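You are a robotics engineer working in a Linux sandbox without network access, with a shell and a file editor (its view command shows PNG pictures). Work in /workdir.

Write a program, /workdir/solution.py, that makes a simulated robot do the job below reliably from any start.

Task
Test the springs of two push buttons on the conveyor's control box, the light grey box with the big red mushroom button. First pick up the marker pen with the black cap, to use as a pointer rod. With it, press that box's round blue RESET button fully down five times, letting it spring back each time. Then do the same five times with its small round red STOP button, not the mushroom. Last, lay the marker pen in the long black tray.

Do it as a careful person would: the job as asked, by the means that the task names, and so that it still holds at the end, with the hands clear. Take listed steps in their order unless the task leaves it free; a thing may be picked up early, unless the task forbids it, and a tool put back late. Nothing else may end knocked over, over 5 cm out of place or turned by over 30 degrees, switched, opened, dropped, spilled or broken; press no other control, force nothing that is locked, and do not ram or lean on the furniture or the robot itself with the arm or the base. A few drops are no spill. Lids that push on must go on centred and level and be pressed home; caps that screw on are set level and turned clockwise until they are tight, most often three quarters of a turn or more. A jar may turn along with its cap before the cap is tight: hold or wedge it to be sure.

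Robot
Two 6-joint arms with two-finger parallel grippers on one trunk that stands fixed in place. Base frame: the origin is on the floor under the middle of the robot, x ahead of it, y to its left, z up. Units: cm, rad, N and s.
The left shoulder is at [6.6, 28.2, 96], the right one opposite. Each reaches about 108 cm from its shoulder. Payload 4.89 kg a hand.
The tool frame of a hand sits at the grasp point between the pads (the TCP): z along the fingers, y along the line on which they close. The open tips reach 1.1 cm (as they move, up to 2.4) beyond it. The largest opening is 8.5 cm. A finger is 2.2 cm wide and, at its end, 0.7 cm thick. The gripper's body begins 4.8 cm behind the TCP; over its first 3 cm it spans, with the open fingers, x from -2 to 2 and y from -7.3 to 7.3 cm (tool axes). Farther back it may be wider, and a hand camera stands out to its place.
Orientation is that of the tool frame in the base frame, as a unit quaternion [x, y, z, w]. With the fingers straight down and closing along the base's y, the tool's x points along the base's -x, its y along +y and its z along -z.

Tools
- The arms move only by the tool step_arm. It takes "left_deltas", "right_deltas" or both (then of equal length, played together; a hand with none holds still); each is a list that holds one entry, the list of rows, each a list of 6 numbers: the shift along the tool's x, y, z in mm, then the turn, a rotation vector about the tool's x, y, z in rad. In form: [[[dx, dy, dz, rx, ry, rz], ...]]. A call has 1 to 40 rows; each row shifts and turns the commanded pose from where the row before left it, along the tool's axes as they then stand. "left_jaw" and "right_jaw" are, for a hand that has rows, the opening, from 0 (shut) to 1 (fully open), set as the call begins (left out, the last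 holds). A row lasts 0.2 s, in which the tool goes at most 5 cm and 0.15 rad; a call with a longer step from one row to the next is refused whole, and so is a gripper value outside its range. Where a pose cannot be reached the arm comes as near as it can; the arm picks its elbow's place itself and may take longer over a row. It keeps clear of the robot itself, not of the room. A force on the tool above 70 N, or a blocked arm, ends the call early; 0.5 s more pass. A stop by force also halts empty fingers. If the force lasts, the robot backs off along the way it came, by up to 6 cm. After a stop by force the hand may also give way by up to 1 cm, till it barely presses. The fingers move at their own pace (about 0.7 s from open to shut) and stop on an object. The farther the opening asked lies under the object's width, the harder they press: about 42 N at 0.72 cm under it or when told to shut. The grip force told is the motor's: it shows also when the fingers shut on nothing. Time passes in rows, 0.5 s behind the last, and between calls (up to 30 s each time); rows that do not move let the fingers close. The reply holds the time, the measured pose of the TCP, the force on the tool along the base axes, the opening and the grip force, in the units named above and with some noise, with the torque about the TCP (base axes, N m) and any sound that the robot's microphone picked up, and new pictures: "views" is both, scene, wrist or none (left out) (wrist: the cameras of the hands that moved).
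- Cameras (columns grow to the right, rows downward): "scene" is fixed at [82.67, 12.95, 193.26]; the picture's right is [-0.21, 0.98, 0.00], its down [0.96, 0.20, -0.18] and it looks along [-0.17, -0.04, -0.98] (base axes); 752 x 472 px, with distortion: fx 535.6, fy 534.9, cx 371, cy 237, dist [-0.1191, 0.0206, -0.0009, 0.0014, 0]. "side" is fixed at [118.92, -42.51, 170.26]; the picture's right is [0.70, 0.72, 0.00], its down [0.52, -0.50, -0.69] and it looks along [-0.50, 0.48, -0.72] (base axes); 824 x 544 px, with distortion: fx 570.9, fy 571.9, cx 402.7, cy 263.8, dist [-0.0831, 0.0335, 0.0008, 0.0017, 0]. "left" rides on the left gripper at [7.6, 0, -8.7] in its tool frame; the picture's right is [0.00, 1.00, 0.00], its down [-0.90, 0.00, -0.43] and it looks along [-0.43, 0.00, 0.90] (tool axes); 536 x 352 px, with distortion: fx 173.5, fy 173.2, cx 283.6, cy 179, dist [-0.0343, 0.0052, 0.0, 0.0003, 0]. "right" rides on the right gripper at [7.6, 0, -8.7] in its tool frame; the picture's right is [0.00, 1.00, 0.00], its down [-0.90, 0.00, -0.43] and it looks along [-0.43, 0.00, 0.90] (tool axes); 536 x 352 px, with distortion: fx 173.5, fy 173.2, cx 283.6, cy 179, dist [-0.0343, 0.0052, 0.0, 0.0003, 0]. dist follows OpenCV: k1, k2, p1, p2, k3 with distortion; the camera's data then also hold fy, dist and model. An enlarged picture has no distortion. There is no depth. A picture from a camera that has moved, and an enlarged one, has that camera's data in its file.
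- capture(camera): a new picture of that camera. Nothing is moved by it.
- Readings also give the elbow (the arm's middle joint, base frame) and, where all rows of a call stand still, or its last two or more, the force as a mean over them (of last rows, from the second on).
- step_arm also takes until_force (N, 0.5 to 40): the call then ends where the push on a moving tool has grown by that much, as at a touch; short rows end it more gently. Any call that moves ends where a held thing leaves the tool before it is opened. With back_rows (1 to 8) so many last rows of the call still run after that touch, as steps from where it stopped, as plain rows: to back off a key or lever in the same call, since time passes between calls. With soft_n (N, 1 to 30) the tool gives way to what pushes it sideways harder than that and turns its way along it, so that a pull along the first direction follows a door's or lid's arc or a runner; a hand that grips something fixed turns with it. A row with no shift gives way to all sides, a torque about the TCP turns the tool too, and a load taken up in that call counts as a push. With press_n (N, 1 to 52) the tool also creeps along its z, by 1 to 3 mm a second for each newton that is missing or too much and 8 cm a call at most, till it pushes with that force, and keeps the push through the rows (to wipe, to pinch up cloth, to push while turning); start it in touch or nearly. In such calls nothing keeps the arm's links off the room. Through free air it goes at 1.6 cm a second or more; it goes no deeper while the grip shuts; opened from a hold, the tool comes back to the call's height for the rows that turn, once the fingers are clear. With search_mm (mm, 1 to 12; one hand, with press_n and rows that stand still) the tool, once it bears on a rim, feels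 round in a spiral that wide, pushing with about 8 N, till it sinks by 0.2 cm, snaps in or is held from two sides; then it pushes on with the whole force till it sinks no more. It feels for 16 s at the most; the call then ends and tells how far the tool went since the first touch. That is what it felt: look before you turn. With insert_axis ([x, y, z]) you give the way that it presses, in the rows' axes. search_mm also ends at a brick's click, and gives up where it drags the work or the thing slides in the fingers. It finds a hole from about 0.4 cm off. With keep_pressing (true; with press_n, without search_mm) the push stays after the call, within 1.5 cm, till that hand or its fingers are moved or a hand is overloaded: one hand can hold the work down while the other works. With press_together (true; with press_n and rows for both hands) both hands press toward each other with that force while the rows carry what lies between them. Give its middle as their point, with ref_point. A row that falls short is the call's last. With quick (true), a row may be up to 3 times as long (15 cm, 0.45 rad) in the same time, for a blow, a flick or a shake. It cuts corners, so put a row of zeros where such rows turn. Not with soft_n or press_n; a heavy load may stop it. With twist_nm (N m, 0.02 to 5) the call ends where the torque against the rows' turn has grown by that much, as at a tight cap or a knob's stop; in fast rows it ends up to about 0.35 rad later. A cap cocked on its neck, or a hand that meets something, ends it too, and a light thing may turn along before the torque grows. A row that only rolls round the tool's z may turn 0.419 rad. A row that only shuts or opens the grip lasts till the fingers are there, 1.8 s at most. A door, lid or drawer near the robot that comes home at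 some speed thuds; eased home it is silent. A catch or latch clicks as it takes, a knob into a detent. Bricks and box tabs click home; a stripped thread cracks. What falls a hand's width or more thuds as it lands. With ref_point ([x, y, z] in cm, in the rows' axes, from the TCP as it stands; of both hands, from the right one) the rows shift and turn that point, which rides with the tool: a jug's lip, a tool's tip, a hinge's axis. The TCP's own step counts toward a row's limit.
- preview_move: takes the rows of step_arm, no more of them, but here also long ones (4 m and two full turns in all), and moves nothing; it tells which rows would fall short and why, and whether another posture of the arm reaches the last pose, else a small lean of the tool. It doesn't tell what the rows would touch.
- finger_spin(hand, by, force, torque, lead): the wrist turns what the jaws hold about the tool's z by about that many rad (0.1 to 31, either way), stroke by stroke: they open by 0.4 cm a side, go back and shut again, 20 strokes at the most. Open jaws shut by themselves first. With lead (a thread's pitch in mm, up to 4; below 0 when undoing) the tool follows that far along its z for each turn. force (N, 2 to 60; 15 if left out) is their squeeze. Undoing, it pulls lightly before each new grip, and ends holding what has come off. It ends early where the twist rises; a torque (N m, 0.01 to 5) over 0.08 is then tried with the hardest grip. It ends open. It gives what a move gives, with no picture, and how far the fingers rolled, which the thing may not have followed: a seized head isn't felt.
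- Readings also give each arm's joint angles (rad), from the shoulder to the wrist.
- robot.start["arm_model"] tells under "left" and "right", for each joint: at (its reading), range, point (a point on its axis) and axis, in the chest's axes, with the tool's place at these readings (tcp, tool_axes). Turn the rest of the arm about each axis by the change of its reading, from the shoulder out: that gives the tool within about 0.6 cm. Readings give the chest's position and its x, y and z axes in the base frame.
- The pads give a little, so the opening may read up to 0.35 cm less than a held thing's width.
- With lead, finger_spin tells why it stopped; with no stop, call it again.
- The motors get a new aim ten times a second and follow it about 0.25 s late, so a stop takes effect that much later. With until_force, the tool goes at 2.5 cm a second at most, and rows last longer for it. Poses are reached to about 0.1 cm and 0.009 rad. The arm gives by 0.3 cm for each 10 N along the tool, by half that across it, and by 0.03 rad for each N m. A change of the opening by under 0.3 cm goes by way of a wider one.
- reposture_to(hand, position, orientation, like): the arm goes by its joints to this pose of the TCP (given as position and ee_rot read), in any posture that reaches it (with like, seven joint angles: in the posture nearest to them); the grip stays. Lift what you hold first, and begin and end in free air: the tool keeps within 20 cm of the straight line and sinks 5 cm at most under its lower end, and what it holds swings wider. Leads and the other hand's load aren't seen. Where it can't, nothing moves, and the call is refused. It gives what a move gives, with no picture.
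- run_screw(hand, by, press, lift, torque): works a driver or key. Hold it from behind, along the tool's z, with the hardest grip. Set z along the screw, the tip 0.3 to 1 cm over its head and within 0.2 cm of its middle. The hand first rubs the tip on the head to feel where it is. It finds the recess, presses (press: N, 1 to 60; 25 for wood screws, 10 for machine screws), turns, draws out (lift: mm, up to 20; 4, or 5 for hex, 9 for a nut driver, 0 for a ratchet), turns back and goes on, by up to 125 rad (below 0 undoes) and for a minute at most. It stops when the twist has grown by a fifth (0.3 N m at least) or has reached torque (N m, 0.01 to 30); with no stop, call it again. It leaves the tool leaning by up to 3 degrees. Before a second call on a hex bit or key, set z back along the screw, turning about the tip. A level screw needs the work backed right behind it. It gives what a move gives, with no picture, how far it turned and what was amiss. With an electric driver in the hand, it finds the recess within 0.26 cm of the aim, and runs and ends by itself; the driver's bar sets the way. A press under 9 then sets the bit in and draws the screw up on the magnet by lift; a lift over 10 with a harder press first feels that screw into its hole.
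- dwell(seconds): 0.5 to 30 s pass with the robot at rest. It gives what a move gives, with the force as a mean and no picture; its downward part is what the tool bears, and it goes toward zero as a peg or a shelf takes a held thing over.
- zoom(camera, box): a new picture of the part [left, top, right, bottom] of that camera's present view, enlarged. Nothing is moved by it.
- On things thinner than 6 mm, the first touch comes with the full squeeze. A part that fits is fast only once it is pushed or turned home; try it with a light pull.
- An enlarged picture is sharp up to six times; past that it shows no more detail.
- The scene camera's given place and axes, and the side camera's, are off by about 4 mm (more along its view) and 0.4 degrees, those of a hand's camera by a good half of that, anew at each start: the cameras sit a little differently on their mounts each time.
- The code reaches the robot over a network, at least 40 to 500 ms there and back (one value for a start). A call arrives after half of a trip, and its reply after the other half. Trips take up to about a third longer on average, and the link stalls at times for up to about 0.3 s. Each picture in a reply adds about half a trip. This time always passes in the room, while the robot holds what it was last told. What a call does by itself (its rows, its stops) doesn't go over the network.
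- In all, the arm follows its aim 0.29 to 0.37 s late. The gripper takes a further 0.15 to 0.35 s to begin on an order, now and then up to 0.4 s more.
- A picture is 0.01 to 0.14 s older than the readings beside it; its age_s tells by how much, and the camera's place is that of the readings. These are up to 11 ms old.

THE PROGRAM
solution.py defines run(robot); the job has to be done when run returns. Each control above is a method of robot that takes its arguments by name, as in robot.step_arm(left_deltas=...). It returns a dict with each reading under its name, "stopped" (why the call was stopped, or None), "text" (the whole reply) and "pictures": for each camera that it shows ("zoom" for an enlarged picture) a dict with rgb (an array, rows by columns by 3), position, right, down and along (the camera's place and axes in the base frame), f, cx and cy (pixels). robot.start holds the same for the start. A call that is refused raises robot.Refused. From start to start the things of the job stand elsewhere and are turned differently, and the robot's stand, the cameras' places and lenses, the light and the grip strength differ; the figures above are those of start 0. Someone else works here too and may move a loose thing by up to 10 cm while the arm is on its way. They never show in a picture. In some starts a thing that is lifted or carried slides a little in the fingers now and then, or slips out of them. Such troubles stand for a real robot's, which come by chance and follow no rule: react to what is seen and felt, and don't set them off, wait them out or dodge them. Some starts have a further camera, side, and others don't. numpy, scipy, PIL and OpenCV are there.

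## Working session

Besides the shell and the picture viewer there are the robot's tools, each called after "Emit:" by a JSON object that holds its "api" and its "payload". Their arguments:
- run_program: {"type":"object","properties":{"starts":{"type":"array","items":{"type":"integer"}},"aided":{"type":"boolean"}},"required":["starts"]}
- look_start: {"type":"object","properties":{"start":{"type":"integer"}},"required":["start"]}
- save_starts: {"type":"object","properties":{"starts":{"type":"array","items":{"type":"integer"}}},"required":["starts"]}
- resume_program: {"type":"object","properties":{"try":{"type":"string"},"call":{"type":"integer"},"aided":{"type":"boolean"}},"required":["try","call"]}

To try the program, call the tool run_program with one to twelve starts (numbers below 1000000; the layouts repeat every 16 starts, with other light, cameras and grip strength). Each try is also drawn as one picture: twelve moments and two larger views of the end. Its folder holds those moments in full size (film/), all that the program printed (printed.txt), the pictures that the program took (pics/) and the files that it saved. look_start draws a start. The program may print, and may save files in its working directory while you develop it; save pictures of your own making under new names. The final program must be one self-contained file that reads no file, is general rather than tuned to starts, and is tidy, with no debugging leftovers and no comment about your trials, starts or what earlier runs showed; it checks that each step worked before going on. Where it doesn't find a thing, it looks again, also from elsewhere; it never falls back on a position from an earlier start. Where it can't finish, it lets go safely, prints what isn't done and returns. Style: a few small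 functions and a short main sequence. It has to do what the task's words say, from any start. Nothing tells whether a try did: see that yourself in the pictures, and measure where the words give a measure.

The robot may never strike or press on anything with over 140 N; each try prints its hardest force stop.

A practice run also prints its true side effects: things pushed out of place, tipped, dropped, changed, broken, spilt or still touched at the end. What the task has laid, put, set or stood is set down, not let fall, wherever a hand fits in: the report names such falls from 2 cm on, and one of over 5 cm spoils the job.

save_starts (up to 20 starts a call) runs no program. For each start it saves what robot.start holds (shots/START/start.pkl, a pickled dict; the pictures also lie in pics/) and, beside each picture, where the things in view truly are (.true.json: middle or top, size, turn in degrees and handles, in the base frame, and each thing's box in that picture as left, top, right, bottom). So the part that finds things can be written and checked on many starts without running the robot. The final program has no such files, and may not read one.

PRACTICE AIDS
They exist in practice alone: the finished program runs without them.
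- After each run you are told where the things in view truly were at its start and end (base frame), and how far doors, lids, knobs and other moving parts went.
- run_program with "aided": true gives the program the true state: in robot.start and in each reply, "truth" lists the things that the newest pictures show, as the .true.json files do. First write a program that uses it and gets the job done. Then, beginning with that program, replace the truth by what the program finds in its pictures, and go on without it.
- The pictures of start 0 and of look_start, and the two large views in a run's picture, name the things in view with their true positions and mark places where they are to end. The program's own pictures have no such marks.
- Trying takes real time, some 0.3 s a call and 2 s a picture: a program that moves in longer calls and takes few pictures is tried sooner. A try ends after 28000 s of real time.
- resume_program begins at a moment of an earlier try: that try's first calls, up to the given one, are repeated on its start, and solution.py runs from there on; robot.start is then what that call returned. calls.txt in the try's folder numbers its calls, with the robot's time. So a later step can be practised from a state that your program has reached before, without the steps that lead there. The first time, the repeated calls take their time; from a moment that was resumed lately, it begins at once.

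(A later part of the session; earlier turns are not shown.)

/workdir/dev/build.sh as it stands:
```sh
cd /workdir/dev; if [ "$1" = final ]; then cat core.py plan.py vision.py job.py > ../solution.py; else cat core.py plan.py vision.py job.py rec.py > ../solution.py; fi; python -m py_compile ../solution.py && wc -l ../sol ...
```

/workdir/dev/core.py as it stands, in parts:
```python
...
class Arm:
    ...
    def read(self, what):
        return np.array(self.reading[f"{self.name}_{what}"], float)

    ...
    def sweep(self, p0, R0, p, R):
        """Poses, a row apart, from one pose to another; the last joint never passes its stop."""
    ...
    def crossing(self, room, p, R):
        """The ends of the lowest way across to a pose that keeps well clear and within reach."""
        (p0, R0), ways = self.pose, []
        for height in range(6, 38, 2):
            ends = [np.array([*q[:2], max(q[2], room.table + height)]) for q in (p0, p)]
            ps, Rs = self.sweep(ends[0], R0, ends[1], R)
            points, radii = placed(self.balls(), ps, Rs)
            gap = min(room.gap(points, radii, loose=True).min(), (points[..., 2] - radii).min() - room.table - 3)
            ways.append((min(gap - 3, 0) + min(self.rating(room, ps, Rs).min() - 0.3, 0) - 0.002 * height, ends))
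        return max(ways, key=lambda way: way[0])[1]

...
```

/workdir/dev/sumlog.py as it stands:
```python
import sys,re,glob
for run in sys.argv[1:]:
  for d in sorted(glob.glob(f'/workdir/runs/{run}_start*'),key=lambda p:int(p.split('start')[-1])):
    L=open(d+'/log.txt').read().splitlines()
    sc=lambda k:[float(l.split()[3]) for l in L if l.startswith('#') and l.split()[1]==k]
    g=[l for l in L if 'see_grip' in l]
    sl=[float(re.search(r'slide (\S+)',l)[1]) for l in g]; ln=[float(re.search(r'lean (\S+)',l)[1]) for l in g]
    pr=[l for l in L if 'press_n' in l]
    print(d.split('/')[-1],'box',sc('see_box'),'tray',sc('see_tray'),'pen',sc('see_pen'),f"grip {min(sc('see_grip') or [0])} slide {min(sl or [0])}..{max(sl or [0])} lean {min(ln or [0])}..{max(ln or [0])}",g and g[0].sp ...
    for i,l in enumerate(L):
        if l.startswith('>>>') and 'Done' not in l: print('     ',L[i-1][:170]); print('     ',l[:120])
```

Emit:
{"api": "run_program", "payload": {"starts": [12,15,3], "aided": true}}

```text
start 12: the program ran to its end; ended at 174 s after 81 calls; force stops 0; side effects: none; picture: runs/014_start12/film.png
truly, at the start (base frame, cm): marker pen middle [50.4, 25.9, 80.9], turned -40.0 degrees; reset button middle [81.2, 21.0, 86.8], slid to -0.0 (shut 0.0, open 0.4); belt stop button middle [74.0, 21.0, 86.8], slid to -0.0 (shut 0.0, open 0.4); black parts tray top [80.5, -11.2, 80.4], turned 144.0 degrees; belt direction switch middle [72.8, 15.0, 88.6], turned to -25.0 degrees (shut -25.0, open 25.0); parts tray middle [80.5, -11.2, 81.1], turned 144.0 degrees; main switch middle [74.5, 33.5, 87.4], turned to 90.0 degrees (shut 0.0, open 90.0); belt start button middle [74.0, 26.5, 86.8], slid to -0.0 (shut 0.0, open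 0.4); shuttle switch middle [80.3, 15.0, 88.6], turned to -25.0 degrees (shut -25.0, open 25.0); radio module middle [53.9, -40.0, 81.5], turned -90.0 degrees
truly, at the end (base frame, cm): marker pen middle [75.0, -7.6, 81.3], turned -60.0 degrees; reset button middle [81.2, 21.0, 86.8], slid to -0.0 (shut 0.0, open 0.4); belt stop button middle [74.0, 21.0, 86.8], slid to -0.0 (shut 0.0, open 0.4); black parts tray top [80.5, -11.2, 80.4], turned 144.0 degrees; radio module middle [53.9, -40.0, 81.5], turned -90.0 degrees
truly, parts that move: reset button slides from 0 (shut) to 4 (open) mm: -0 at the start, -0 to 4 on the way, -0 at the end; belt stop button slides from 0 (shut) to 4 (open) mm: -0 at the start, -0 to 4 on the way, -0 at the end; belt direction switch turns from -25 (shut) to 25 (open) degrees: -25 at the start, -25 to -25 on the way, -25 at the end; main switch turns from 0 (shut) to 90 (open) degrees: 90 at the start, 90 to 90 on the way, 90 at the end; belt start button slides from 0 (shut) to 4 (open) mm: -0 at the start, -0 to -0 on the way, -0 at the end; shuttle switch turns from -25 (shut) to 25 (open) degrees: -25 at the start, -25 to -25 on the way, -25 at the end; belt speed dial turns from 0 (shut) to 180 (open) degrees: 90 at the start, 90 to 90 on the way, 90 at the end; emergency stop button slides from 0 (shut) to 8 (open) mm: 0 at the start, 0 to 0 on the way, 0 at the end
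Done.

start 15: the program ran to its end; ended at 239 s after 94 calls; force stops 0; side effects: none; picture: runs/014_start15/film.png
truly, at the start (base frame, cm): marker pen middle [57.7, -16.5, 80.9], turned 61.0 degrees; reset button middle [91.2, 11.0, 86.8], slid to -0.0 (shut 0.0, open 0.4); belt stop button middle [84.0, 11.0, 86.8], slid to -0.0 (shut 0.0, open 0.4); black parts tray top [90.9, -19.3, 80.4], turned -23.0 degrees
truly, at the end (base frame, cm): marker pen middle [85.2, -16.9, 81.2], turned -59.0 degrees; reset button middle [91.2, 11.0, 86.8], slid to -0.0 (shut 0.0, open 0.4); belt stop button middle [84.0, 11.0, 86.8], slid to -0.0 (shut 0.0, open 0.4); black parts tray top [90.9, -19.3, 80.4], turned -23.0 degrees
truly, parts that move: reset button slides from 0 (shut) to 4 (open) mm: -0 at the start, -0 to 4 on the way, -0 at the end; belt stop button slides from 0 (shut) to 4 (open) mm: -0 at the start, -0 to 4 on the way, -0 at the end; belt direction switch turns from -25 (shut) to 25 (open) degrees: -25 at the start, -25 to -25 on the way, -25 at the end; belt start button slides from 0 (shut) to 4 (open) mm: -0 at the start, -0 to -0 on the way, -0 at the end; shuttle switch turns from -25 (shut) to 25 (open) degrees: -25 at the start, -25 to -25 on the way, -25 at the end; main switch turns from 0 (shut) to 90 (open) degrees: 90 at the start, 90 to 90 on the way, 90 at the end; belt speed dial turns from 0 (shut) to 180 (open) degrees: 90 at the start, 90 to 90 on the way, 90 at the end; emergency stop button slides from 0 (shut) to 8 (open) mm: 0 at the start, 0 to 0 on the way, 0 at the end
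Trying again: the pen slipped out of the fingers
Done.

start 3: the program ran to its end; ended at 177 s after 82 calls; force stops 0; side effects: none; picture: runs/014_start3/film.png
truly, at the start (base frame, cm): marker pen middle [65.2, -28.5, 80.9], turned -37.0 degrees; reset button middle [86.2, 21.0, 86.8], slid to -0.0 (shut 0.0, open 0.4); belt stop button middle [79.0, 21.0, 86.8], slid to -0.0 (shut 0.0, open 0.4); black parts tray top [96.1, -14.6, 93.2], turned 76.0 degrees; belt start button middle [79.0, 26.5, 86.8], slid to -0.0 (shut 0.0, open 0.4); main switch middle [79.5, 33.5, 87.4], turned to 90.0 degrees (shut 0.0, open 90.0); belt direction switch middle [77.8, 15.0, 88.6], turned to -25.0 degrees (shut -25.0, open 25.0); belt speed dial middle [86.2, 26.5, 87.2], turned to 90.0 degrees (shut 0.0, open 180.0); shuttle switch middle [85.3, 15.0, 88.6], turned to -25.0 degrees (shut -25.0, open 25.0); emergency stop button middle [88.5, 33.5, 88.9], slid to 0.0 (shut 0.0, open 0.8); kitchen scale tare button middle [76.4, 44.5, 81.9], slid to -0.0 (shut 0.0, open 0.2)
truly, at the end (base frame, cm): marker pen middle [95.9, -14.1, 94.1], turned 64.0 degrees; reset button middle [86.2, 21.0, 86.8], slid to -0.0 (shut 0.0, open 0.4); belt stop button middle [79.0, 21.0, 86.8], slid to -0.0 (shut 0.0, open 0.4); black parts tray top [96.1, -14.6, 93.2], turned 76.0 degrees
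truly, parts that move: reset button slides from 0 (shut) to 4 (open) mm: -0 at the start, -0 to 4 on the way, -0 at the end; belt stop button slides from 0 (shut) to 4 (open) mm: -0 at the start, -0 to 4 on the way, -0 at the end; belt start button slides from 0 (shut) to 4 (open) mm: -0 at the start, -0 to -0 on the way, -0 at the end; main switch turns from 0 (shut) to 90 (open) degrees: 90 at the start, 90 to 90 on the way, 90 at the end; belt direction switch turns from -25 (shut) to 25 (open) degrees: -25 at the start, -25 to -25 on the way, -25 at the end; belt speed dial turns from 0 (shut) to 180 (open) degrees: 90 at the start, 90 to 90 on the way, 90 at the end; shuttle switch turns from -25 (shut) to 25 (open) degrees: -25 at the start, -25 to -25 on the way, -25 at the end; emergency stop button slides from 0 (shut) to 8 (open) mm: 0 at the start, 0 to 0 on the way, 0 at the end
Done.
```

```bash
cd /workdir; python dev/sumlog.py 014; grep -h see_box runs/014*/log.txt; sed -n 1,24p runs/014_start15/log.txt | cut -c1-220
```

```text
014_start3 box [0.67, 0.9, 0.84] tray [0.42, 0.49, 0.43] pen [0.69, 0.74, 0.67] grip 0.34 slide -0.0..0.07 lean 37.9..40.6 right  end 1 presses 10 clicks 10
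014_start12 box [0.78, 0.91, 0.84] tray [0.57, 0.26, 0.53] pen [0.71, 0.75, 0.63] grip 0.36 slide 0.28..0.48 lean 38.7..40.4 right  end 1 presses 10 clicks 10
014_start15 box [0.81, 0.86, 0.79] tray [0.57, 0.57, 0.21, 0.53] pen [0.66, 0.72, 0.64, 0.71, 0.65] grip 0.35 slide 0.03..0.4 lean 38.2..39.6 left  end 1 presses 10 clicks 10
        #19 t=77.1 left 31 {} p=[65.13, -10.01, 102.06] F=[-0.7, -0.3, -0.9] w=0.01 thud stopped in row 14 (left hand): the held thing left the tool; [62.6, -15.6, 80.8] 
      >>> Trying again: the pen slipped out of the fingers
#3 see_box scene 0.78 err [-0.16, 0.4, 0.27] yaw 0.1 at [73.84, 21.4, 80.27] (1.5s)
#5 see_box left 0.91 err [-0.42, -0.51, 0.38] yaw -0.2 at [73.58, 20.49, 80.38] (1.1s)
#7 see_box left 0.84 err [-0.03, 0.12, 0.04] yaw -0.2 at [73.97, 21.12, 80.04] (1.5s)
#3 see_box scene 0.81 err [-0.61, -0.65, 0.79] yaw -0.1 at [83.39, 10.35, 80.79] (1.4s)
#5 see_box left 0.86 err [-0.19, 0.0, 0.18] yaw 0.5 at [83.81, 11.0, 80.18] (1.2s)
#7 see_box left 0.79 err [-0.1, -0.06, -0.19] yaw -0.1 at [83.9, 10.94, 79.81] (1.4s)
#3 see_box scene 0.67 err [-0.73, -1.19, -0.58] yaw 0.1 at [78.27, 19.81, 79.42] (1.8s)
#5 see_box left 0.90 err [-0.31, -0.1, 0.16] yaw -0.0 at [78.69, 20.9, 80.16] (1.0s)
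#7 see_box left 0.84 err [-0.05, 0.02, -0.18] yaw -0.0 at [78.95, 21.02, 79.82] (1.5s)
#3 see_box scene 0.81 err [-0.61, -0.65, 0.79] yaw -0.1 at [83.39, 10.35, 80.79] (1.4s)
#5 see_box left 0.86 err [-0.19, 0.0, 0.18] yaw 0.5 at [83.81, 11.0, 80.18] (1.2s)
#7 see_box left 0.79 err [-0.1, -0.06, -0.19] yaw -0.1 at [83.9, 10.94, 79.81] (1.4s)
#9 see_tray scene 0.57 err [-0.23, 0.03, -0.01] -0.8 at [90.7, -19.3, 80.0] 156 (7.1s)
#10 see_pen scene 0.66 err [-0.2, 0.1, -0.01] 1.2 pitch -0.0 true [57.7, -16.5, 80.9] 61.0 0 at [57.5, -16.4, 80.9] [0.47, 0.88, -0.0] (10.1s)
  #11 t=56.1 left 30 {'left_jaw': 0.47058823529411764} p=[57.23, -17.0, 89.52] F=[0.0, 0.2, -0.1] w=4.08   [57.7, -16.5, 80.9] 
#12 see_pen left 0.72 err [-0.29, 0.0, 0.01] 0.3 pitch 0.0 true [57.7, -16.5, 80.9] 61.0 0 at [57.4, -16.5, 80.9] [0.48, 0.88, 0.0] (2.8s)
  #14 t=66.6 left 34 {'until_force': 4} p=[57.11, -17.12, 82.42] F=[-0.5, -0.2, 0.0] w=4.08  stopped in row 26 (left hand): the force on the tool changed [57.7, -16.5, 80.9] 
  #16 t=69.8 left 4 {'left_jaw': 0.0} p=[57.14, -17.1, 82.54] F=[0.0, -0.6, 0.5] w=1.66   [57.6, -16.5, 80.9] 
#17 see_grip left 0.35 err along 0.01 back -0.15 y -0.12 tilt est 0.5 true 0 yaw 62.0 | slide 0.03 lean 39.6 end 1 (0.9s)
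  #19 t=77.1 left 31 {} p=[65.13, -10.01, 102.06] F=[-0.7, -0.3, -0.9] w=0.01 thud stopped in row 14 (left hand): the held thing left the tool; [62.6, -15.6, 80.8] 
>>> Trying again: the pen slipped out of the fingers
#21 see_tray scene 0.57 err [-0.2, 0.05, -0.01] -0.6 at [90.7, -19.2, 80.0] 156 (5.3s)
#22 see_pen scene 0.64 err [-0.2, 0.08, 0.09] 0.5 pitch 0.0 true [62.6, -15.6, 80.8] 69.0 54 at [62.4, -15.5, 80.9] [0.35, 0.94, 0.0] (6.7s)
  #23 t=106.6 right 21 {'right_jaw': 0.47058823529411764} p=[62.07, -16.12, 89.67] F=[0.4, -0.1, -0.2] w=4.03   [62.6, -15.6, 80.8] 
#24 see_pen right 0.71 err [-0.27, 0.02, 0.23] -0.4 pitch 0.0 true [62.6, -15.6, 80.8] 69.0 54 at [62.3, -15.6, 81.0] [0.36, 0.93, 0.0] (3.0s)
  #26 t=117.3 right 34 {'until_force': 4} p=[62.04, -16.43, 82.43] F=[-0.2, -0.8, -0.3] w=4.03  stopped in row 26 (right hand): the force on the tool change [62.6, -15.6, 80.8] 
  #28 t=120.7 right 4 {'right_jaw': 0.0} p=[62.03, -16.4, 82.62] F=[0.4, 0.5, 0.4] w=1.69   [62.5, -15.5, 80.8] 
#29 see_grip right 0.36 err along -0.06 back 0.10 y -0.11 tilt est 0.8 true 54 yaw 69.0 | slide 0.22 lean 39.3 end 1 (1.1s)
#33 see_grip right 0.38 err along -0.01 back 0.11 y -0.14 tilt est 89.2 true 91 yaw -61.0 | slide 0.25 lean 38.8 end 1 (1.2s)
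#35 see_grip right 0.39 err along -0.22 back 0.24 y -0.13 tilt est 89.4 true 91 yaw -11.0 | slide 0.08 lean 38.4 end 1 (1.0s)
  #36 t=138.2 right 7 {'press_n': 9} p=[89.27, 10.97, 94.68] F=[-0.8, 0.1, 9.1] w=1.69 click  [91.1, 11.1, 93.8] [0.4, -0.0]
#40 see_grip right 0.40 err along -0.03 back 0.17 y -0.04 tilt est 88.8 true 91 yaw -5.0 | slide 0.20 lean 39.5 end 1 (1.2s)
  #41 t=145.5 right 7 {'press_n': 9} p=[89.4, 11.02, 94.68] F=[-1.6, -0.4, 9.1] w=1.69 click  [91.3, 11.1, 93.8] [0.4, -0.0]
```

View /workdir/runs/014_start15/film.png

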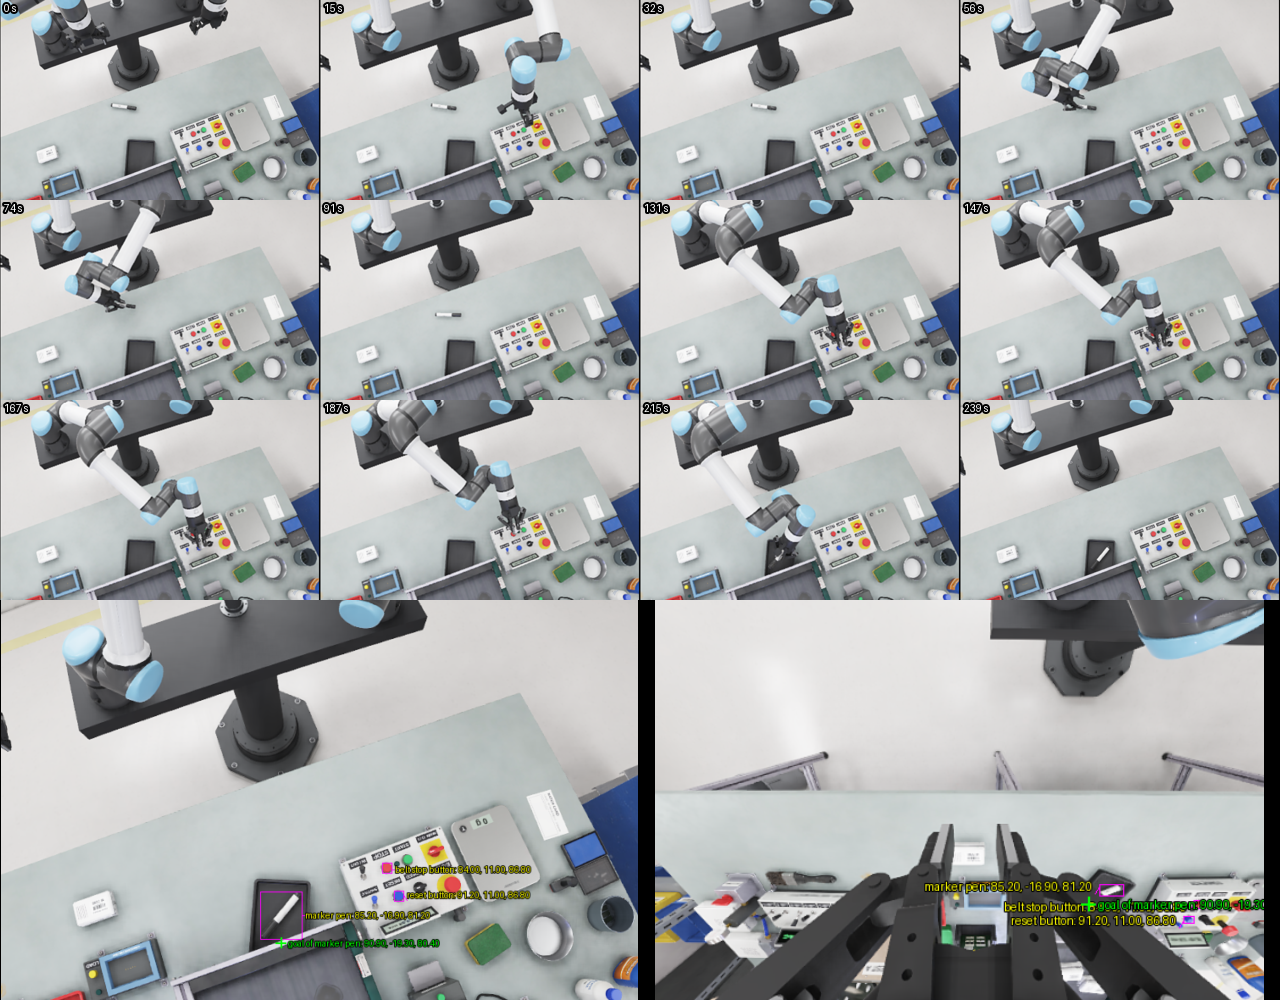

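```bash
cd /workdir; python - <<'E'
def sub(p,a,b):
    s=open(p).read(); assert s.count(a)==1,(p,a,s.count(a)); open(p,'w').write(s.replace(a,b))
C='/workdir/dev/core.py'
sub(C,'''        for height in range(6, 38, 2):
            ends = [np.array([*q[:2], max(q[2], room.table + height)]) for q in (p0, p)]
            ps, Rs = self.sweep(ends[0], R0, ends[1], R)
''','''        for heights in itertools.product(*[np.unique(np.maximum(room.table + np.arange(6, 38, 3), q[2])) for q in (p0, p)]):
            ends = np.column_stack([[p0[:2], p[:2]], heights])
            ps, Rs = self.sweep(ends[0], R0, ends[1], R)
''')
sub(C,"- 0.002 * height, ends))","- 0.001 * sum(heights), ends))")
E
sh dev/build.sh; grep -B2 -A3 "left the tool" runs/010_start0/log.txt | cut -c1-250; grep -n "" runs/014_start15/calls.txt | sed -n 17,22p
```

```text
909 ../solution.py
  #15 t=48.6 left 4 {'left_jaw': 0.0} p=[65.74, 17.74, 82.62] F=[0.1, 0.2, 0.4] w=1.68   [66.5, 18.1, 80.9] 
#16 see_grip left 0.35 err along 0.03 back -0.09 y -0.17 tilt est 1.2 true 0 yaw 37.0 | slide 0.13 lean 38.5 end 1 (0.4s)
  #18 t=55.8 left 33 {} p=[77.59, 17.02, 100.33] F=[0.3, -0.1, -0.1] w=0.01 thud stopped in row 21 (left hand): the held thing left the tool; [64.8, 13.1, 80.8] 
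>>> Trying again: the pen slipped out of the fingers
#20 see_tray scene 0.67 err [-0.45, -0.07, 0.06] 0.5 at [83.5, -20.0, 80.1] 127 (2.9s)
#21 see_pen scene 0.64 err [0.08, 0.26, 0.16] -0.1 pitch 0.0 true [64.8, 13.1, 80.8] 123.0 145 at [64.9, 13.4, 81.0] [-0.54, 0.84, 0.0] (2.6s)
17:17 70.2 s zoom
18:18 73.4 s step_arm
19:19 77.1 s step_arm
20:20 84.4 s step_arm
21:21 84.9 s zoom
22:22 90.7 s zoom
```

Emit:
{"api": "run_program", "payload": {"starts": [16,17,18,19,20,21,22,23,24,25,26,27], "aided": true}}

```text
start 16: the program ran to its end; ended at 166 s after 76 calls; force stops 0; side effects: none; picture: runs/015_start16/film.png
truly, at the start (base frame, cm): marker pen middle [66.4, 18.2, 80.9], turned 38.0 degrees; reset button middle [91.2, 16.0, 86.8], slid to -0.0 (shut 0.0, open 0.4); belt stop button middle [84.0, 16.0, 86.8], slid to -0.0 (shut 0.0, open 0.4); black parts tray top [84.0, -19.9, 80.4], turned 127.0 degrees
truly, at the end (base frame, cm): marker pen middle [83.5, -20.6, 81.3], turned -53.0 degrees; reset button middle [91.2, 16.0, 86.8], slid to -0.0 (shut 0.0, open 0.4); belt stop button middle [84.0, 16.0, 86.8], slid to -0.0 (shut 0.0, open 0.4); black parts tray top [84.0, -19.9, 80.4], turned 127.0 degrees; radio module middle [55.4, -45.0, 81.5], turned -90.0 degrees
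truly, parts that move: reset button slides from 0 (shut) to 4 (open) mm: -0 at the start, -0 to 4 on the way, -0 at the end; belt stop button slides from 0 (shut) to 4 (open) mm: -0 at the start, -0 to 4 on the way, -0 at the end; belt direction switch turns from -25 (shut) to 25 (open) degrees: -25 at the start, -25 to -25 on the way, -25 at the end; belt start button slides from 0 (shut) to 4 (open) mm: -0 at the start, -0 to -0 on the way, -0 at the end; main switch turns from 0 (shut) to 90 (open) degrees: 90 at the start, 90 to 90 on the way, 90 at the end; shuttle switch turns from -25 (shut) to 25 (open) degrees: -25 at the start, -25 to -25 on the way, -25 at the end; belt speed dial turns from 0 (shut) to 180 (open) degrees: 90 at the start, 90 to 90 on the way, 90 at the end; emergency stop button slides from 0 (shut) to 8 (open) mm: 0 at the start, 0 to 0 on the way, 0 at the end
Done.

start 17: the program ran to its end; ended at 162 s after 82 calls; force stops 0; side effects: none; picture: runs/015_start17/film.png
truly, at the start (base frame, cm): marker pen middle [64.7, 20.6, 80.9], turned -145.0 degrees; reset button middle [91.2, 16.0, 86.8], slid to -0.0 (shut 0.0, open 0.4); belt stop button middle [84.0, 16.0, 86.8], slid to -0.0 (shut 0.0, open 0.4); black parts tray top [63.6, -16.2, 80.4], turned 79.0 degrees; parts tray middle [63.6, -16.2, 81.1], turned 79.0 degrees
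truly, at the end (base frame, cm): marker pen middle [63.5, -15.7, 81.3], turned -113.0 degrees; reset button middle [91.2, 16.0, 86.8], slid to -0.0 (shut 0.0, open 0.4); belt stop button middle [84.0, 16.0, 86.8], slid to -0.0 (shut 0.0, open 0.4); black parts tray top [63.6, -16.2, 80.4], turned 79.0 degrees
truly, parts that move: reset button slides from 0 (shut) to 4 (open) mm: -0 at the start, -0 to 4 on the way, -0 at the end; belt stop button slides from 0 (shut) to 4 (open) mm: -0 at the start, -0 to 4 on the way, -0 at the end; belt direction switch turns from -25 (shut) to 25 (open) degrees: -25 at the start, -25 to -25 on the way, -25 at the end; belt start button slides from 0 (shut) to 4 (open) mm: -0 at the start, -0 to -0 on the way, -0 at the end; shuttle switch turns from -25 (shut) to 25 (open) degrees: -25 at the start, -25 to -25 on the way, -25 at the end; main switch turns from 0 (shut) to 90 (open) degrees: 90 at the start, 90 to 90 on the way, 90 at the end; belt speed dial turns from 0 (shut) to 180 (open) degrees: 90 at the start, 90 to 90 on the way, 90 at the end; emergency stop button slides from 0 (shut) to 8 (open) mm: 0 at the start, 0 to 0 on the way, 0 at the end
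Done.

start 18: the program ran to its end; ended at 173 s after 83 calls; force stops 0; side effects: none; picture: runs/015_start18/film.png
truly, at the start (base frame, cm): marker pen middle [47.8, 2.3, 80.9], turned 69.0 degrees; reset button middle [86.2, 21.0, 86.8], slid to -0.0 (shut 0.0, open 0.4); belt stop button middle [79.0, 21.0, 86.8], slid to -0.0 (shut 0.0, open 0.4); black parts tray top [76.4, -19.7, 80.4], turned 119.0 degrees
truly, at the end (base frame, cm): marker pen middle [76.5, -19.9, 81.3], turned -61.0 degrees; reset button middle [86.2, 21.0, 86.8], slid to -0.0 (shut 0.0, open 0.4); belt stop button middle [79.0, 21.0, 86.8], slid to -0.0 (shut 0.0, open 0.4); black parts tray top [76.4, -19.7, 80.4], turned 119.0 degrees; radio module middle [52.8, -40.0, 81.5], turned -90.0 degrees
truly, parts that move: reset button slides from 0 (shut) to 4 (open) mm: -0 at the start, -0 to 4 on the way, -0 at the end; belt stop button slides from 0 (shut) to 4 (open) mm: -0 at the start, -0 to 4 on the way, -0 at the end; belt direction switch turns from -25 (shut) to 25 (open) degrees: -25 at the start, -25 to -25 on the way, -25 at the end; belt start button slides from 0 (shut) to 4 (open) mm: -0 at the start, -0 to -0 on the way, -0 at the end; main switch turns from 0 (shut) to 90 (open) degrees: 90 at the start, 90 to 90 on the way, 90 at the end; shuttle switch turns from -25 (shut) to 25 (open) degrees: -25 at the start, -25 to -25 on the way, -25 at the end; belt speed dial turns from 0 (shut) to 180 (open) degrees: 90 at the start, 90 to 90 on the way, 90 at the end; emergency stop button slides from 0 (shut) to 8 (open) mm: 0 at the start, 0 to 0 on the way, 0 at the end
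Done.

start 19: the program ran to its end; ended at 172 s after 85 calls; force stops 0; side effects: none; picture: runs/015_start19/film.png
truly, at the start (base frame, cm): marker pen middle [65.2, -28.5, 80.9], turned -37.0 degrees; reset button middle [86.2, 21.0, 86.8], slid to -0.0 (shut 0.0, open 0.4); belt stop button middle [79.0, 21.0, 86.8], slid to -0.0 (shut 0.0, open 0.4); black parts tray top [96.1, -14.6, 93.2], turned 76.0 degrees
truly, at the end (base frame, cm): marker pen middle [96.6, -14.4, 94.1], turned 64.0 degrees; reset button middle [86.2, 21.0, 86.8], slid to -0.0 (shut 0.0, open 0.4); belt stop button middle [79.0, 21.0, 86.8], slid to -0.0 (shut 0.0, open 0.4); black parts tray top [96.1, -14.6, 93.2], turned 76.0 degrees
truly, parts that move: reset button slides from 0 (shut) to 4 (open) mm: -0 at the start, -0 to 4 on the way, -0 at the end; belt stop button slides from 0 (shut) to 4 (open) mm: -0 at the start, -0 to 4 on the way, -0 at the end; belt direction switch turns from -25 (shut) to 25 (open) degrees: -25 at the start, -25 to -25 on the way, -25 at the end; belt start button slides from 0 (shut) to 4 (open) mm: -0 at the start, -0 to -0 on the way, -0 at the end; shuttle switch turns from -25 (shut) to 25 (open) degrees: -25 at the start, -25 to -25 on the way, -25 at the end; main switch turns from 0 (shut) to 90 (open) degrees: 90 at the start, 90 to 90 on the way, 90 at the end; belt speed dial turns from 0 (shut) to 180 (open) degrees: 90 at the start, 90 to 90 on the way, 90 at the end; emergency stop button slides from 0 (shut) to 8 (open) mm: 0 at the start, 0 to 0 on the way, 0 at the end
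Done.

start 20: the program ran to its end; ended at 176 s after 85 calls; force stops 0; side effects: none; picture: runs/015_start20/film.png
truly, at the start (base frame, cm): marker pen middle [62.9, -0.9, 80.9], turned -19.0 degrees; reset button middle [81.2, 11.0, 86.8], slid to -0.0 (shut 0.0, open 0.4); belt stop button middle [74.0, 11.0, 86.8], slid to -0.0 (shut 0.0, open 0.4); black parts tray top [78.6, -15.6, 80.4], turned -167.0 degrees; main switch middle [74.5, 23.5, 87.4], turned to 90.0 degrees (shut 0.0, open 90.0); belt start button middle [74.0, 16.5, 86.8], slid to -0.0 (shut 0.0, open 0.4); belt direction switch middle [72.8, 5.0, 88.6], turned to -25.0 degrees (shut -25.0, open 25.0); emergency stop button middle [83.5, 23.5, 88.9], slid to 0.0 (shut 0.0, open 0.8); belt speed dial middle [81.2, 16.5, 87.2], turned to 90.0 degrees (shut 0.0, open 180.0); kitchen scale tare button middle [71.4, 34.5, 81.9], slid to -0.0 (shut 0.0, open 0.2); shuttle switch middle [80.3, 5.0, 88.6], turned to -25.0 degrees (shut -25.0, open 25.0)
truly, at the end (base frame, cm): marker pen middle [74.0, -16.9, 81.3], turned 37.0 degrees; reset button middle [81.2, 11.0, 86.8], slid to -0.0 (shut 0.0, open 0.4); belt stop button middle [74.0, 11.0, 86.8], slid to -0.0 (shut 0.0, open 0.4); black parts tray top [78.6, -15.6, 80.4], turned -167.0 degrees; radio module middle [58.0, -46.5, 81.5], turned -90.0 degrees
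truly, parts that move: reset button slides from 0 (shut) to 4 (open) mm: -0 at the start, -0 to 4 on the way, -0 at the end; belt stop button slides from 0 (shut) to 4 (open) mm: -0 at the start, -0 to 4 on the way, -0 at the end; main switch turns from 0 (shut) to 90 (open) degrees: 90 at the start, 90 to 90 on the way, 90 at the end; belt start button slides from 0 (shut) to 4 (open) mm: -0 at the start, -0 to -0 on the way, -0 at the end; belt direction switch turns from -25 (shut) to 25 (open) degrees: -25 at the start, -25 to -25 on the way, -25 at the end; emergency stop button slides from 0 (shut) to 8 (open) mm: 0 at the start, 0 to 0 on the way, 0 at the end; belt speed dial turns from 0 (shut) to 180 (open) degrees: 90 at the start, 90 to 90 on the way, 90 at the end; kitchen scale tare button slides from 0 (shut) to 2 (open) mm: -0 at the start, -0 to -0 on the way, -0 at the end
Done.

start 21: the program ran to its end; ended at 258 s after 108 calls; force stops 0; side effects: none; picture: runs/015_start21/film.png
truly, at the start (base frame, cm): marker pen middle [67.6, 10.2, 80.9], turned -100.0 degrees; reset button middle [86.2, 16.0, 86.8], slid to -0.0 (shut 0.0, open 0.4); belt stop button middle [79.0, 16.0, 86.8], slid to -0.0 (shut 0.0, open 0.4); black parts tray top [72.3, -20.5, 80.4], turned -123.0 degrees
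truly, at the end (base frame, cm): marker pen middle [72.3, -20.1, 81.3], turned -111.0 degrees; reset button middle [86.2, 16.0, 86.8], slid to -0.0 (shut 0.0, open 0.4); belt stop button middle [79.0, 16.0, 86.8], slid to -0.0 (shut 0.0, open 0.4); black parts tray top [72.3, -20.5, 80.4], turned -123.0 degrees; radio module middle [48.6, -45.0, 81.5], turned -90.0 degrees
truly, parts that move: reset button slides from 0 (shut) to 4 (open) mm: -0 at the start, -0 to 4 on the way, -0 at the end; belt stop button slides from 0 (shut) to 4 (open) mm: -0 at the start, -0 to 4 on the way, -0 at the end; belt direction switch turns from -25 (shut) to 25 (open) degrees: -25 at the start, -25 to -25 on the way, -25 at the end; belt start button slides from 0 (shut) to 4 (open) mm: -0 at the start, -0 to -0 on the way, -0 at the end; main switch turns from 0 (shut) to 90 (open) degrees: 90 at the start, 90 to 90 on the way, 90 at the end; shuttle switch turns from -25 (shut) to 25 (open) degrees: -25 at the start, -25 to -25 on the way, -25 at the end; belt speed dial turns from 0 (shut) to 180 (open) degrees: 90 at the start, 90 to 90 on the way, 90 at the end; emergency stop button slides from 0 (shut) to 8 (open) mm: 0 at the start, 0 to 0 on the way, 0 at the end
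Trying again: the pen could not be aimed at RESET
Done.

start 22: the program ran to its end; ended at 168 s after 81 calls; force stops 0; side effects: none; picture: runs/015_start22/film.png
truly, at the start (base frame, cm): marker pen middle [58.4, -3.1, 80.9], turned 114.0 degrees; reset button middle [86.2, 16.0, 86.8], slid to -0.0 (shut 0.0, open 0.4); belt stop button middle [79.0, 16.0, 86.8], slid to -0.0 (shut 0.0, open 0.4); black parts tray top [60.3, -21.9, 80.4], turned 167.0 degrees; parts tray middle [60.3, -21.9, 81.1], turned 167.0 degrees
truly, at the end (base frame, cm): marker pen middle [59.7, -22.0, 81.3], turned -13.0 degrees; reset button middle [86.2, 16.0, 86.8], slid to -0.0 (shut 0.0, open 0.4); belt stop button middle [79.0, 16.0, 86.8], slid to -0.0 (shut 0.0, open 0.4); black parts tray top [60.3, -21.9, 80.4], turned 167.0 degrees
truly, parts that move: reset button slides from 0 (shut) to 4 (open) mm: -0 at the start, -0 to 4 on the way, -0 at the end; belt stop button slides from 0 (shut) to 4 (open) mm: -0 at the start, -0 to 4 on the way, -0 at the end; belt direction switch turns from -25 (shut) to 25 (open) degrees: -25 at the start, -25 to -25 on the way, -25 at the end; belt start button slides from 0 (shut) to 4 (open) mm: -0 at the start, -0 to -0 on the way, -0 at the end; main switch turns from 0 (shut) to 90 (open) degrees: 90 at the start, 90 to 90 on the way, 90 at the end; shuttle switch turns from -25 (shut) to 25 (open) degrees: -25 at the start, -25 to -25 on the way, -25 at the end; belt speed dial turns from 0 (shut) to 180 (open) degrees: 90 at the start, 90 to 90 on the way, 90 at the end; emergency stop button slides from 0 (shut) to 8 (open) mm: 0 at the start, 0 to 0 on the way, 0 at the end
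Done.

start 23: the program ran to its end; ended at 175 s after 86 calls; force stops 0; side effects: none; picture: runs/015_start23/film.png
truly, at the start (base frame, cm): marker pen middle [62.1, -17.1, 80.9], turned -85.0 degrees; reset button middle [91.2, 16.0, 86.8], slid to -0.0 (shut 0.0, open 0.4); belt stop button middle [84.0, 16.0, 86.8], slid to -0.0 (shut 0.0, open 0.4); black parts tray top [83.8, -9.0, 80.4], turned 89.0 degrees; radio module middle [58.8, -45.0, 81.5], turned -90.0 degrees; parts tray middle [83.8, -9.0, 81.1], turned 89.0 degrees; main switch middle [84.5, 28.5, 87.4], turned to 90.0 degrees (shut 0.0, open 90.0)
truly, at the end (base frame, cm): marker pen middle [83.1, -8.8, 81.3], turned -80.0 degrees; reset button middle [91.2, 16.0, 86.8], slid to -0.0 (shut 0.0, open 0.4); belt stop button middle [84.0, 16.0, 86.8], slid to -0.0 (shut 0.0, open 0.4); black parts tray top [83.8, -9.0, 80.4], turned 89.0 degrees; radio module middle [58.8, -45.0, 81.5], turned -90.0 degrees
truly, parts that move: reset button slides from 0 (shut) to 4 (open) mm: -0 at the start, -0 to 4 on the way, -0 at the end; belt stop button slides from 0 (shut) to 4 (open) mm: -0 at the start, -0 to 4 on the way, -0 at the end; main switch turns from 0 (shut) to 90 (open) degrees: 90 at the start, 90 to 90 on the way, 90 at the end; belt direction switch turns from -25 (shut) to 25 (open) degrees: -25 at the start, -25 to -25 on the way, -25 at the end; belt start button slides from 0 (shut) to 4 (open) mm: -0 at the start, -0 to -0 on the way, -0 at the end; shuttle switch turns from -25 (shut) to 25 (open) degrees: -25 at the start, -25 to -25 on the way, -25 at the end; belt speed dial turns from 0 (shut) to 180 (open) degrees: 90 at the start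, 90 to 90 on the way, 90 at the end; emergency stop button slides from 0 (shut) to 8 (open) mm: 0 at the start, 0 to 0 on the way, 0 at the end
Done.

start 24: the program ran to its end; ended at 175 s after 86 calls; force stops 0; side effects: none; picture: runs/015_start24/film.png
truly, at the start (base frame, cm): marker pen middle [52.2, -12.8, 80.9], turned 54.0 degrees; reset button middle [81.2, 21.0, 86.8], slid to -0.0 (shut 0.0, open 0.4); belt stop button middle [74.0, 21.0, 86.8], slid to -0.0 (shut 0.0, open 0.4); black parts tray top [76.7, -9.0, 80.4], turned -77.0 degrees; main switch middle [74.5, 33.5, 87.4], turned to 90.0 degrees (shut 0.0, open 90.0); kitchen scale tare button middle [71.4, 44.5, 81.9], slid to -0.0 (shut 0.0, open 0.2); emergency stop button middle [83.5, 33.5, 88.9], slid to 0.0 (shut 0.0, open 0.8); belt start button middle [74.0, 26.5, 86.8], slid to -0.0 (shut 0.0, open 0.4); belt speed dial middle [81.2, 26.5, 87.2], turned to 90.0 degrees (shut 0.0, open 180.0); kitchen scale middle [80.0, 50.0, 80.9], turned -90.0 degrees; belt direction switch middle [72.8, 15.0, 88.6], turned to -25.0 degrees (shut -25.0, open 25.0); parts tray middle [76.7, -9.0, 81.1], turned -77.0 degrees; radio module middle [58.0, -36.7, 81.5], turned -90.0 degrees; shuttle switch middle [80.3, 15.0, 88.6], turned to -25.0 degrees (shut -25.0, open 25.0); batch card middle [76.0, 69.0, 80.0], turned -5.0 degrees
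truly, at the end (base frame, cm): marker pen middle [75.4, -4.6, 81.3], turned -65.0 degrees; reset button middle [81.2, 21.0, 86.8], slid to -0.0 (shut 0.0, open 0.4); belt stop button middle [74.0, 21.0, 86.8], slid to -0.0 (shut 0.0, open 0.4); black parts tray top [76.7, -9.0, 80.4], turned -77.0 degrees
truly, parts that move: reset button slides from 0 (shut) to 4 (open) mm: -0 at the start, -0 to 4 on the way, -0 at the end; belt stop button slides from 0 (shut) to 4 (open) mm: -0 at the start, -0 to 4 on the way, -0 at the end; main switch turns from 0 (shut) to 90 (open) degrees: 90 at the start, 90 to 90 on the way, 90 at the end; kitchen scale tare button slides from 0 (shut) to 2 (open) mm: -0 at the start, -0 to -0 on the way, -0 at the end; emergency stop button slides from 0 (shut) to 8 (open) mm: 0 at the start, 0 to 0 on the way, 0 at the end; belt start button slides from 0 (shut) to 4 (open) mm: -0 at the start, -0 to -0 on the way, -0 at the end; belt speed dial turns from 0 (shut) to 180 (open) degrees: 90 at the start, 90 to 90 on the way, 90 at the end; belt direction switch turns from -25 (shut) to 25 (open) degrees: -25 at the start, -25 to -25 on the way, -25 at the end
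Done.

start 25: the program ran to its end; ended at 168 s after 80 calls; force stops 0; side effects: none; picture: runs/015_start25/film.png
truly, at the start (base frame, cm): marker pen middle [50.8, 12.1, 80.9], turned 8.0 degrees; reset button middle [86.2, 16.0, 86.8], slid to -0.0 (shut 0.0, open 0.4); belt stop button middle [79.0, 16.0, 86.8], slid to -0.0 (shut 0.0, open 0.4); black parts tray top [99.0, -20.4, 93.3], turned -10.0 degrees; main switch middle [79.5, 28.5, 87.4], turned to 90.0 degrees (shut 0.0, open 90.0); kitchen scale tare button middle [76.4, 39.5, 81.9], slid to -0.0 (shut 0.0, open 0.2); belt start button middle [79.0, 21.5, 86.8], slid to -0.0 (shut 0.0, open 0.4); emergency stop button middle [88.5, 28.5, 88.9], slid to 0.0 (shut 0.0, open 0.8); belt direction switch middle [77.8, 10.0, 88.6], turned to -25.0 degrees (shut -25.0, open 25.0); belt speed dial middle [86.2, 21.5, 87.2], turned to 90.0 degrees (shut 0.0, open 180.0); kitchen scale middle [85.0, 45.0, 80.9], turned -90.0 degrees
truly, at the end (base frame, cm): marker pen middle [98.9, -20.7, 94.2], turned -22.0 degrees; reset button middle [86.2, 16.0, 86.8], slid to -0.0 (shut 0.0, open 0.4); belt stop button middle [79.0, 16.0, 86.8], slid to -0.0 (shut 0.0, open 0.4); black parts tray top [99.0, -20.4, 93.3], turned -10.0 degrees; radio module middle [63.0, -50.5, 81.5], turned -90.0 degrees
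truly, parts that move: reset button slides from 0 (shut) to 4 (open) mm: -0 at the start, -0 to 4 on the way, -0 at the end; belt stop button slides from 0 (shut) to 4 (open) mm: -0 at the start, -0 to 4 on the way, -0 at the end; main switch turns from 0 (shut) to 90 (open) degrees: 90 at the start, 90 to 90 on the way, 90 at the end; kitchen scale tare button slides from 0 (shut) to 2 (open) mm: -0 at the start, -0 to -0 on the way, -0 at the end; belt start button slides from 0 (shut) to 4 (open) mm: -0 at the start, -0 to -0 on the way, -0 at the end; emergency stop button slides from 0 (shut) to 8 (open) mm: 0 at the start, 0 to 0 on the way, 0 at the end; belt direction switch turns from -25 (shut) to 25 (open) degrees: -25 at the start, -25 to -25 on the way, -25 at the end; belt speed dial turns from 0 (shut) to 180 (open) degrees: 90 at the start, 90 to 90 on the way, 90 at the end
Done.

start 26: the program ran to its end; ended at 194 s after 80 calls; force stops 0; side effects: none; picture: runs/015_start26/film.png
truly, at the start (base frame, cm): marker pen middle [59.9, 22.1, 80.9], turned 9.0 degrees; reset button middle [86.2, 21.0, 86.8], slid to -0.0 (shut 0.0, open 0.4); belt stop button middle [79.0, 21.0, 86.8], slid to -0.0 (shut 0.0, open 0.4); black parts tray top [57.0, 2.0, 80.4], turned 1.0 degrees; parts tray middle [57.0, 2.0, 81.1], turned 1.0 degrees; main switch middle [79.5, 33.5, 87.4], turned to 90.0 degrees (shut 0.0, open 90.0); kitchen scale tare button middle [76.4, 44.5, 81.9], slid to -0.0 (shut 0.0, open 0.2)
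truly, at the end (base frame, cm): marker pen middle [57.4, 2.1, 81.3], turned 2.0 degrees; reset button middle [86.2, 21.0, 86.8], slid to -0.0 (shut 0.0, open 0.4); belt stop button middle [79.0, 21.0, 86.8], slid to -0.0 (shut 0.0, open 0.4); black parts tray top [57.0, 2.0, 80.4], turned 1.0 degrees; radio module middle [49.5, -40.0, 81.5], turned -90.0 degrees
truly, parts that move: reset button slides from 0 (shut) to 4 (open) mm: -0 at the start, -0 to 4 on the way, -0 at the end; belt stop button slides from 0 (shut) to 4 (open) mm: -0 at the start, -0 to 4 on the way, -0 at the end; main switch turns from 0 (shut) to 90 (open) degrees: 90 at the start, 90 to 90 on the way, 90 at the end; kitchen scale tare button slides from 0 (shut) to 2 (open) mm: -0 at the start, -0 to -0 on the way, -0 at the end; belt direction switch turns from -25 (shut) to 25 (open) degrees: -25 at the start, -25 to -25 on the way, -25 at the end; belt start button slides from 0 (shut) to 4 (open) mm: -0 at the start, -0 to -0 on the way, -0 at the end; shuttle switch turns from -25 (shut) to 25 (open) degrees: -25 at the start, -25 to -25 on the way, -25 at the end; belt speed dial turns from 0 (shut) to 180 (open) degrees: 90 at the start, 90 to 90 on the way, 90 at the end
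Done.

start 27: the program ran to its end; ended at 201 s after 81 calls; force stops 0; side effects: none; picture: runs/015_start27/film.png
truly, at the start (base frame, cm): marker pen middle [64.7, -7.5, 80.9], turned -154.0 degrees; reset button middle [91.2, 21.0, 86.8], slid to -0.0 (shut 0.0, open 0.4); belt stop button middle [84.0, 21.0, 86.8], slid to -0.0 (shut 0.0, open 0.4); black parts tray top [86.9, -11.8, 80.4], turned -82.0 degrees
truly, at the end (base frame, cm): marker pen middle [85.0, -12.0, 81.3], turned -70.0 degrees; reset button middle [91.2, 21.0, 86.8], slid to -0.0 (shut 0.0, open 0.4); belt stop button middle [84.0, 21.0, 86.8], slid to -0.0 (shut 0.0, open 0.4); black parts tray top [86.4, -12.0, 80.4], turned -82.0 degrees
truly, parts that move: reset button slides from 0 (shut) to 4 (open) mm: -0 at the start, -0 to 4 on the way, -0 at the end; belt stop button slides from 0 (shut) to 4 (open) mm: -0 at the start, -0 to 4 on the way, -0 at the end; belt direction switch turns from -25 (shut) to 25 (open) degrees: -25 at the start, -25 to -25 on the way, -25 at the end; belt start button slides from 0 (shut) to 4 (open) mm: -0 at the start, -0 to -0 on the way, -0 at the end; shuttle switch turns from -25 (shut) to 25 (open) degrees: -25 at the start, -25 to -25 on the way, -25 at the end; belt speed dial turns from 0 (shut) to 180 (open) degrees: 90 at the start, 90 to 90 on the way, 90 at the end; main switch turns from 0 (shut) to 90 (open) degrees: 90 at the start, 90 to 90 on the way, 90 at the end; emergency stop button slides from 0 (shut) to 8 (open) mm: 0 at the start, 0 to 0 on the way, 0 at the end
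Done.
```

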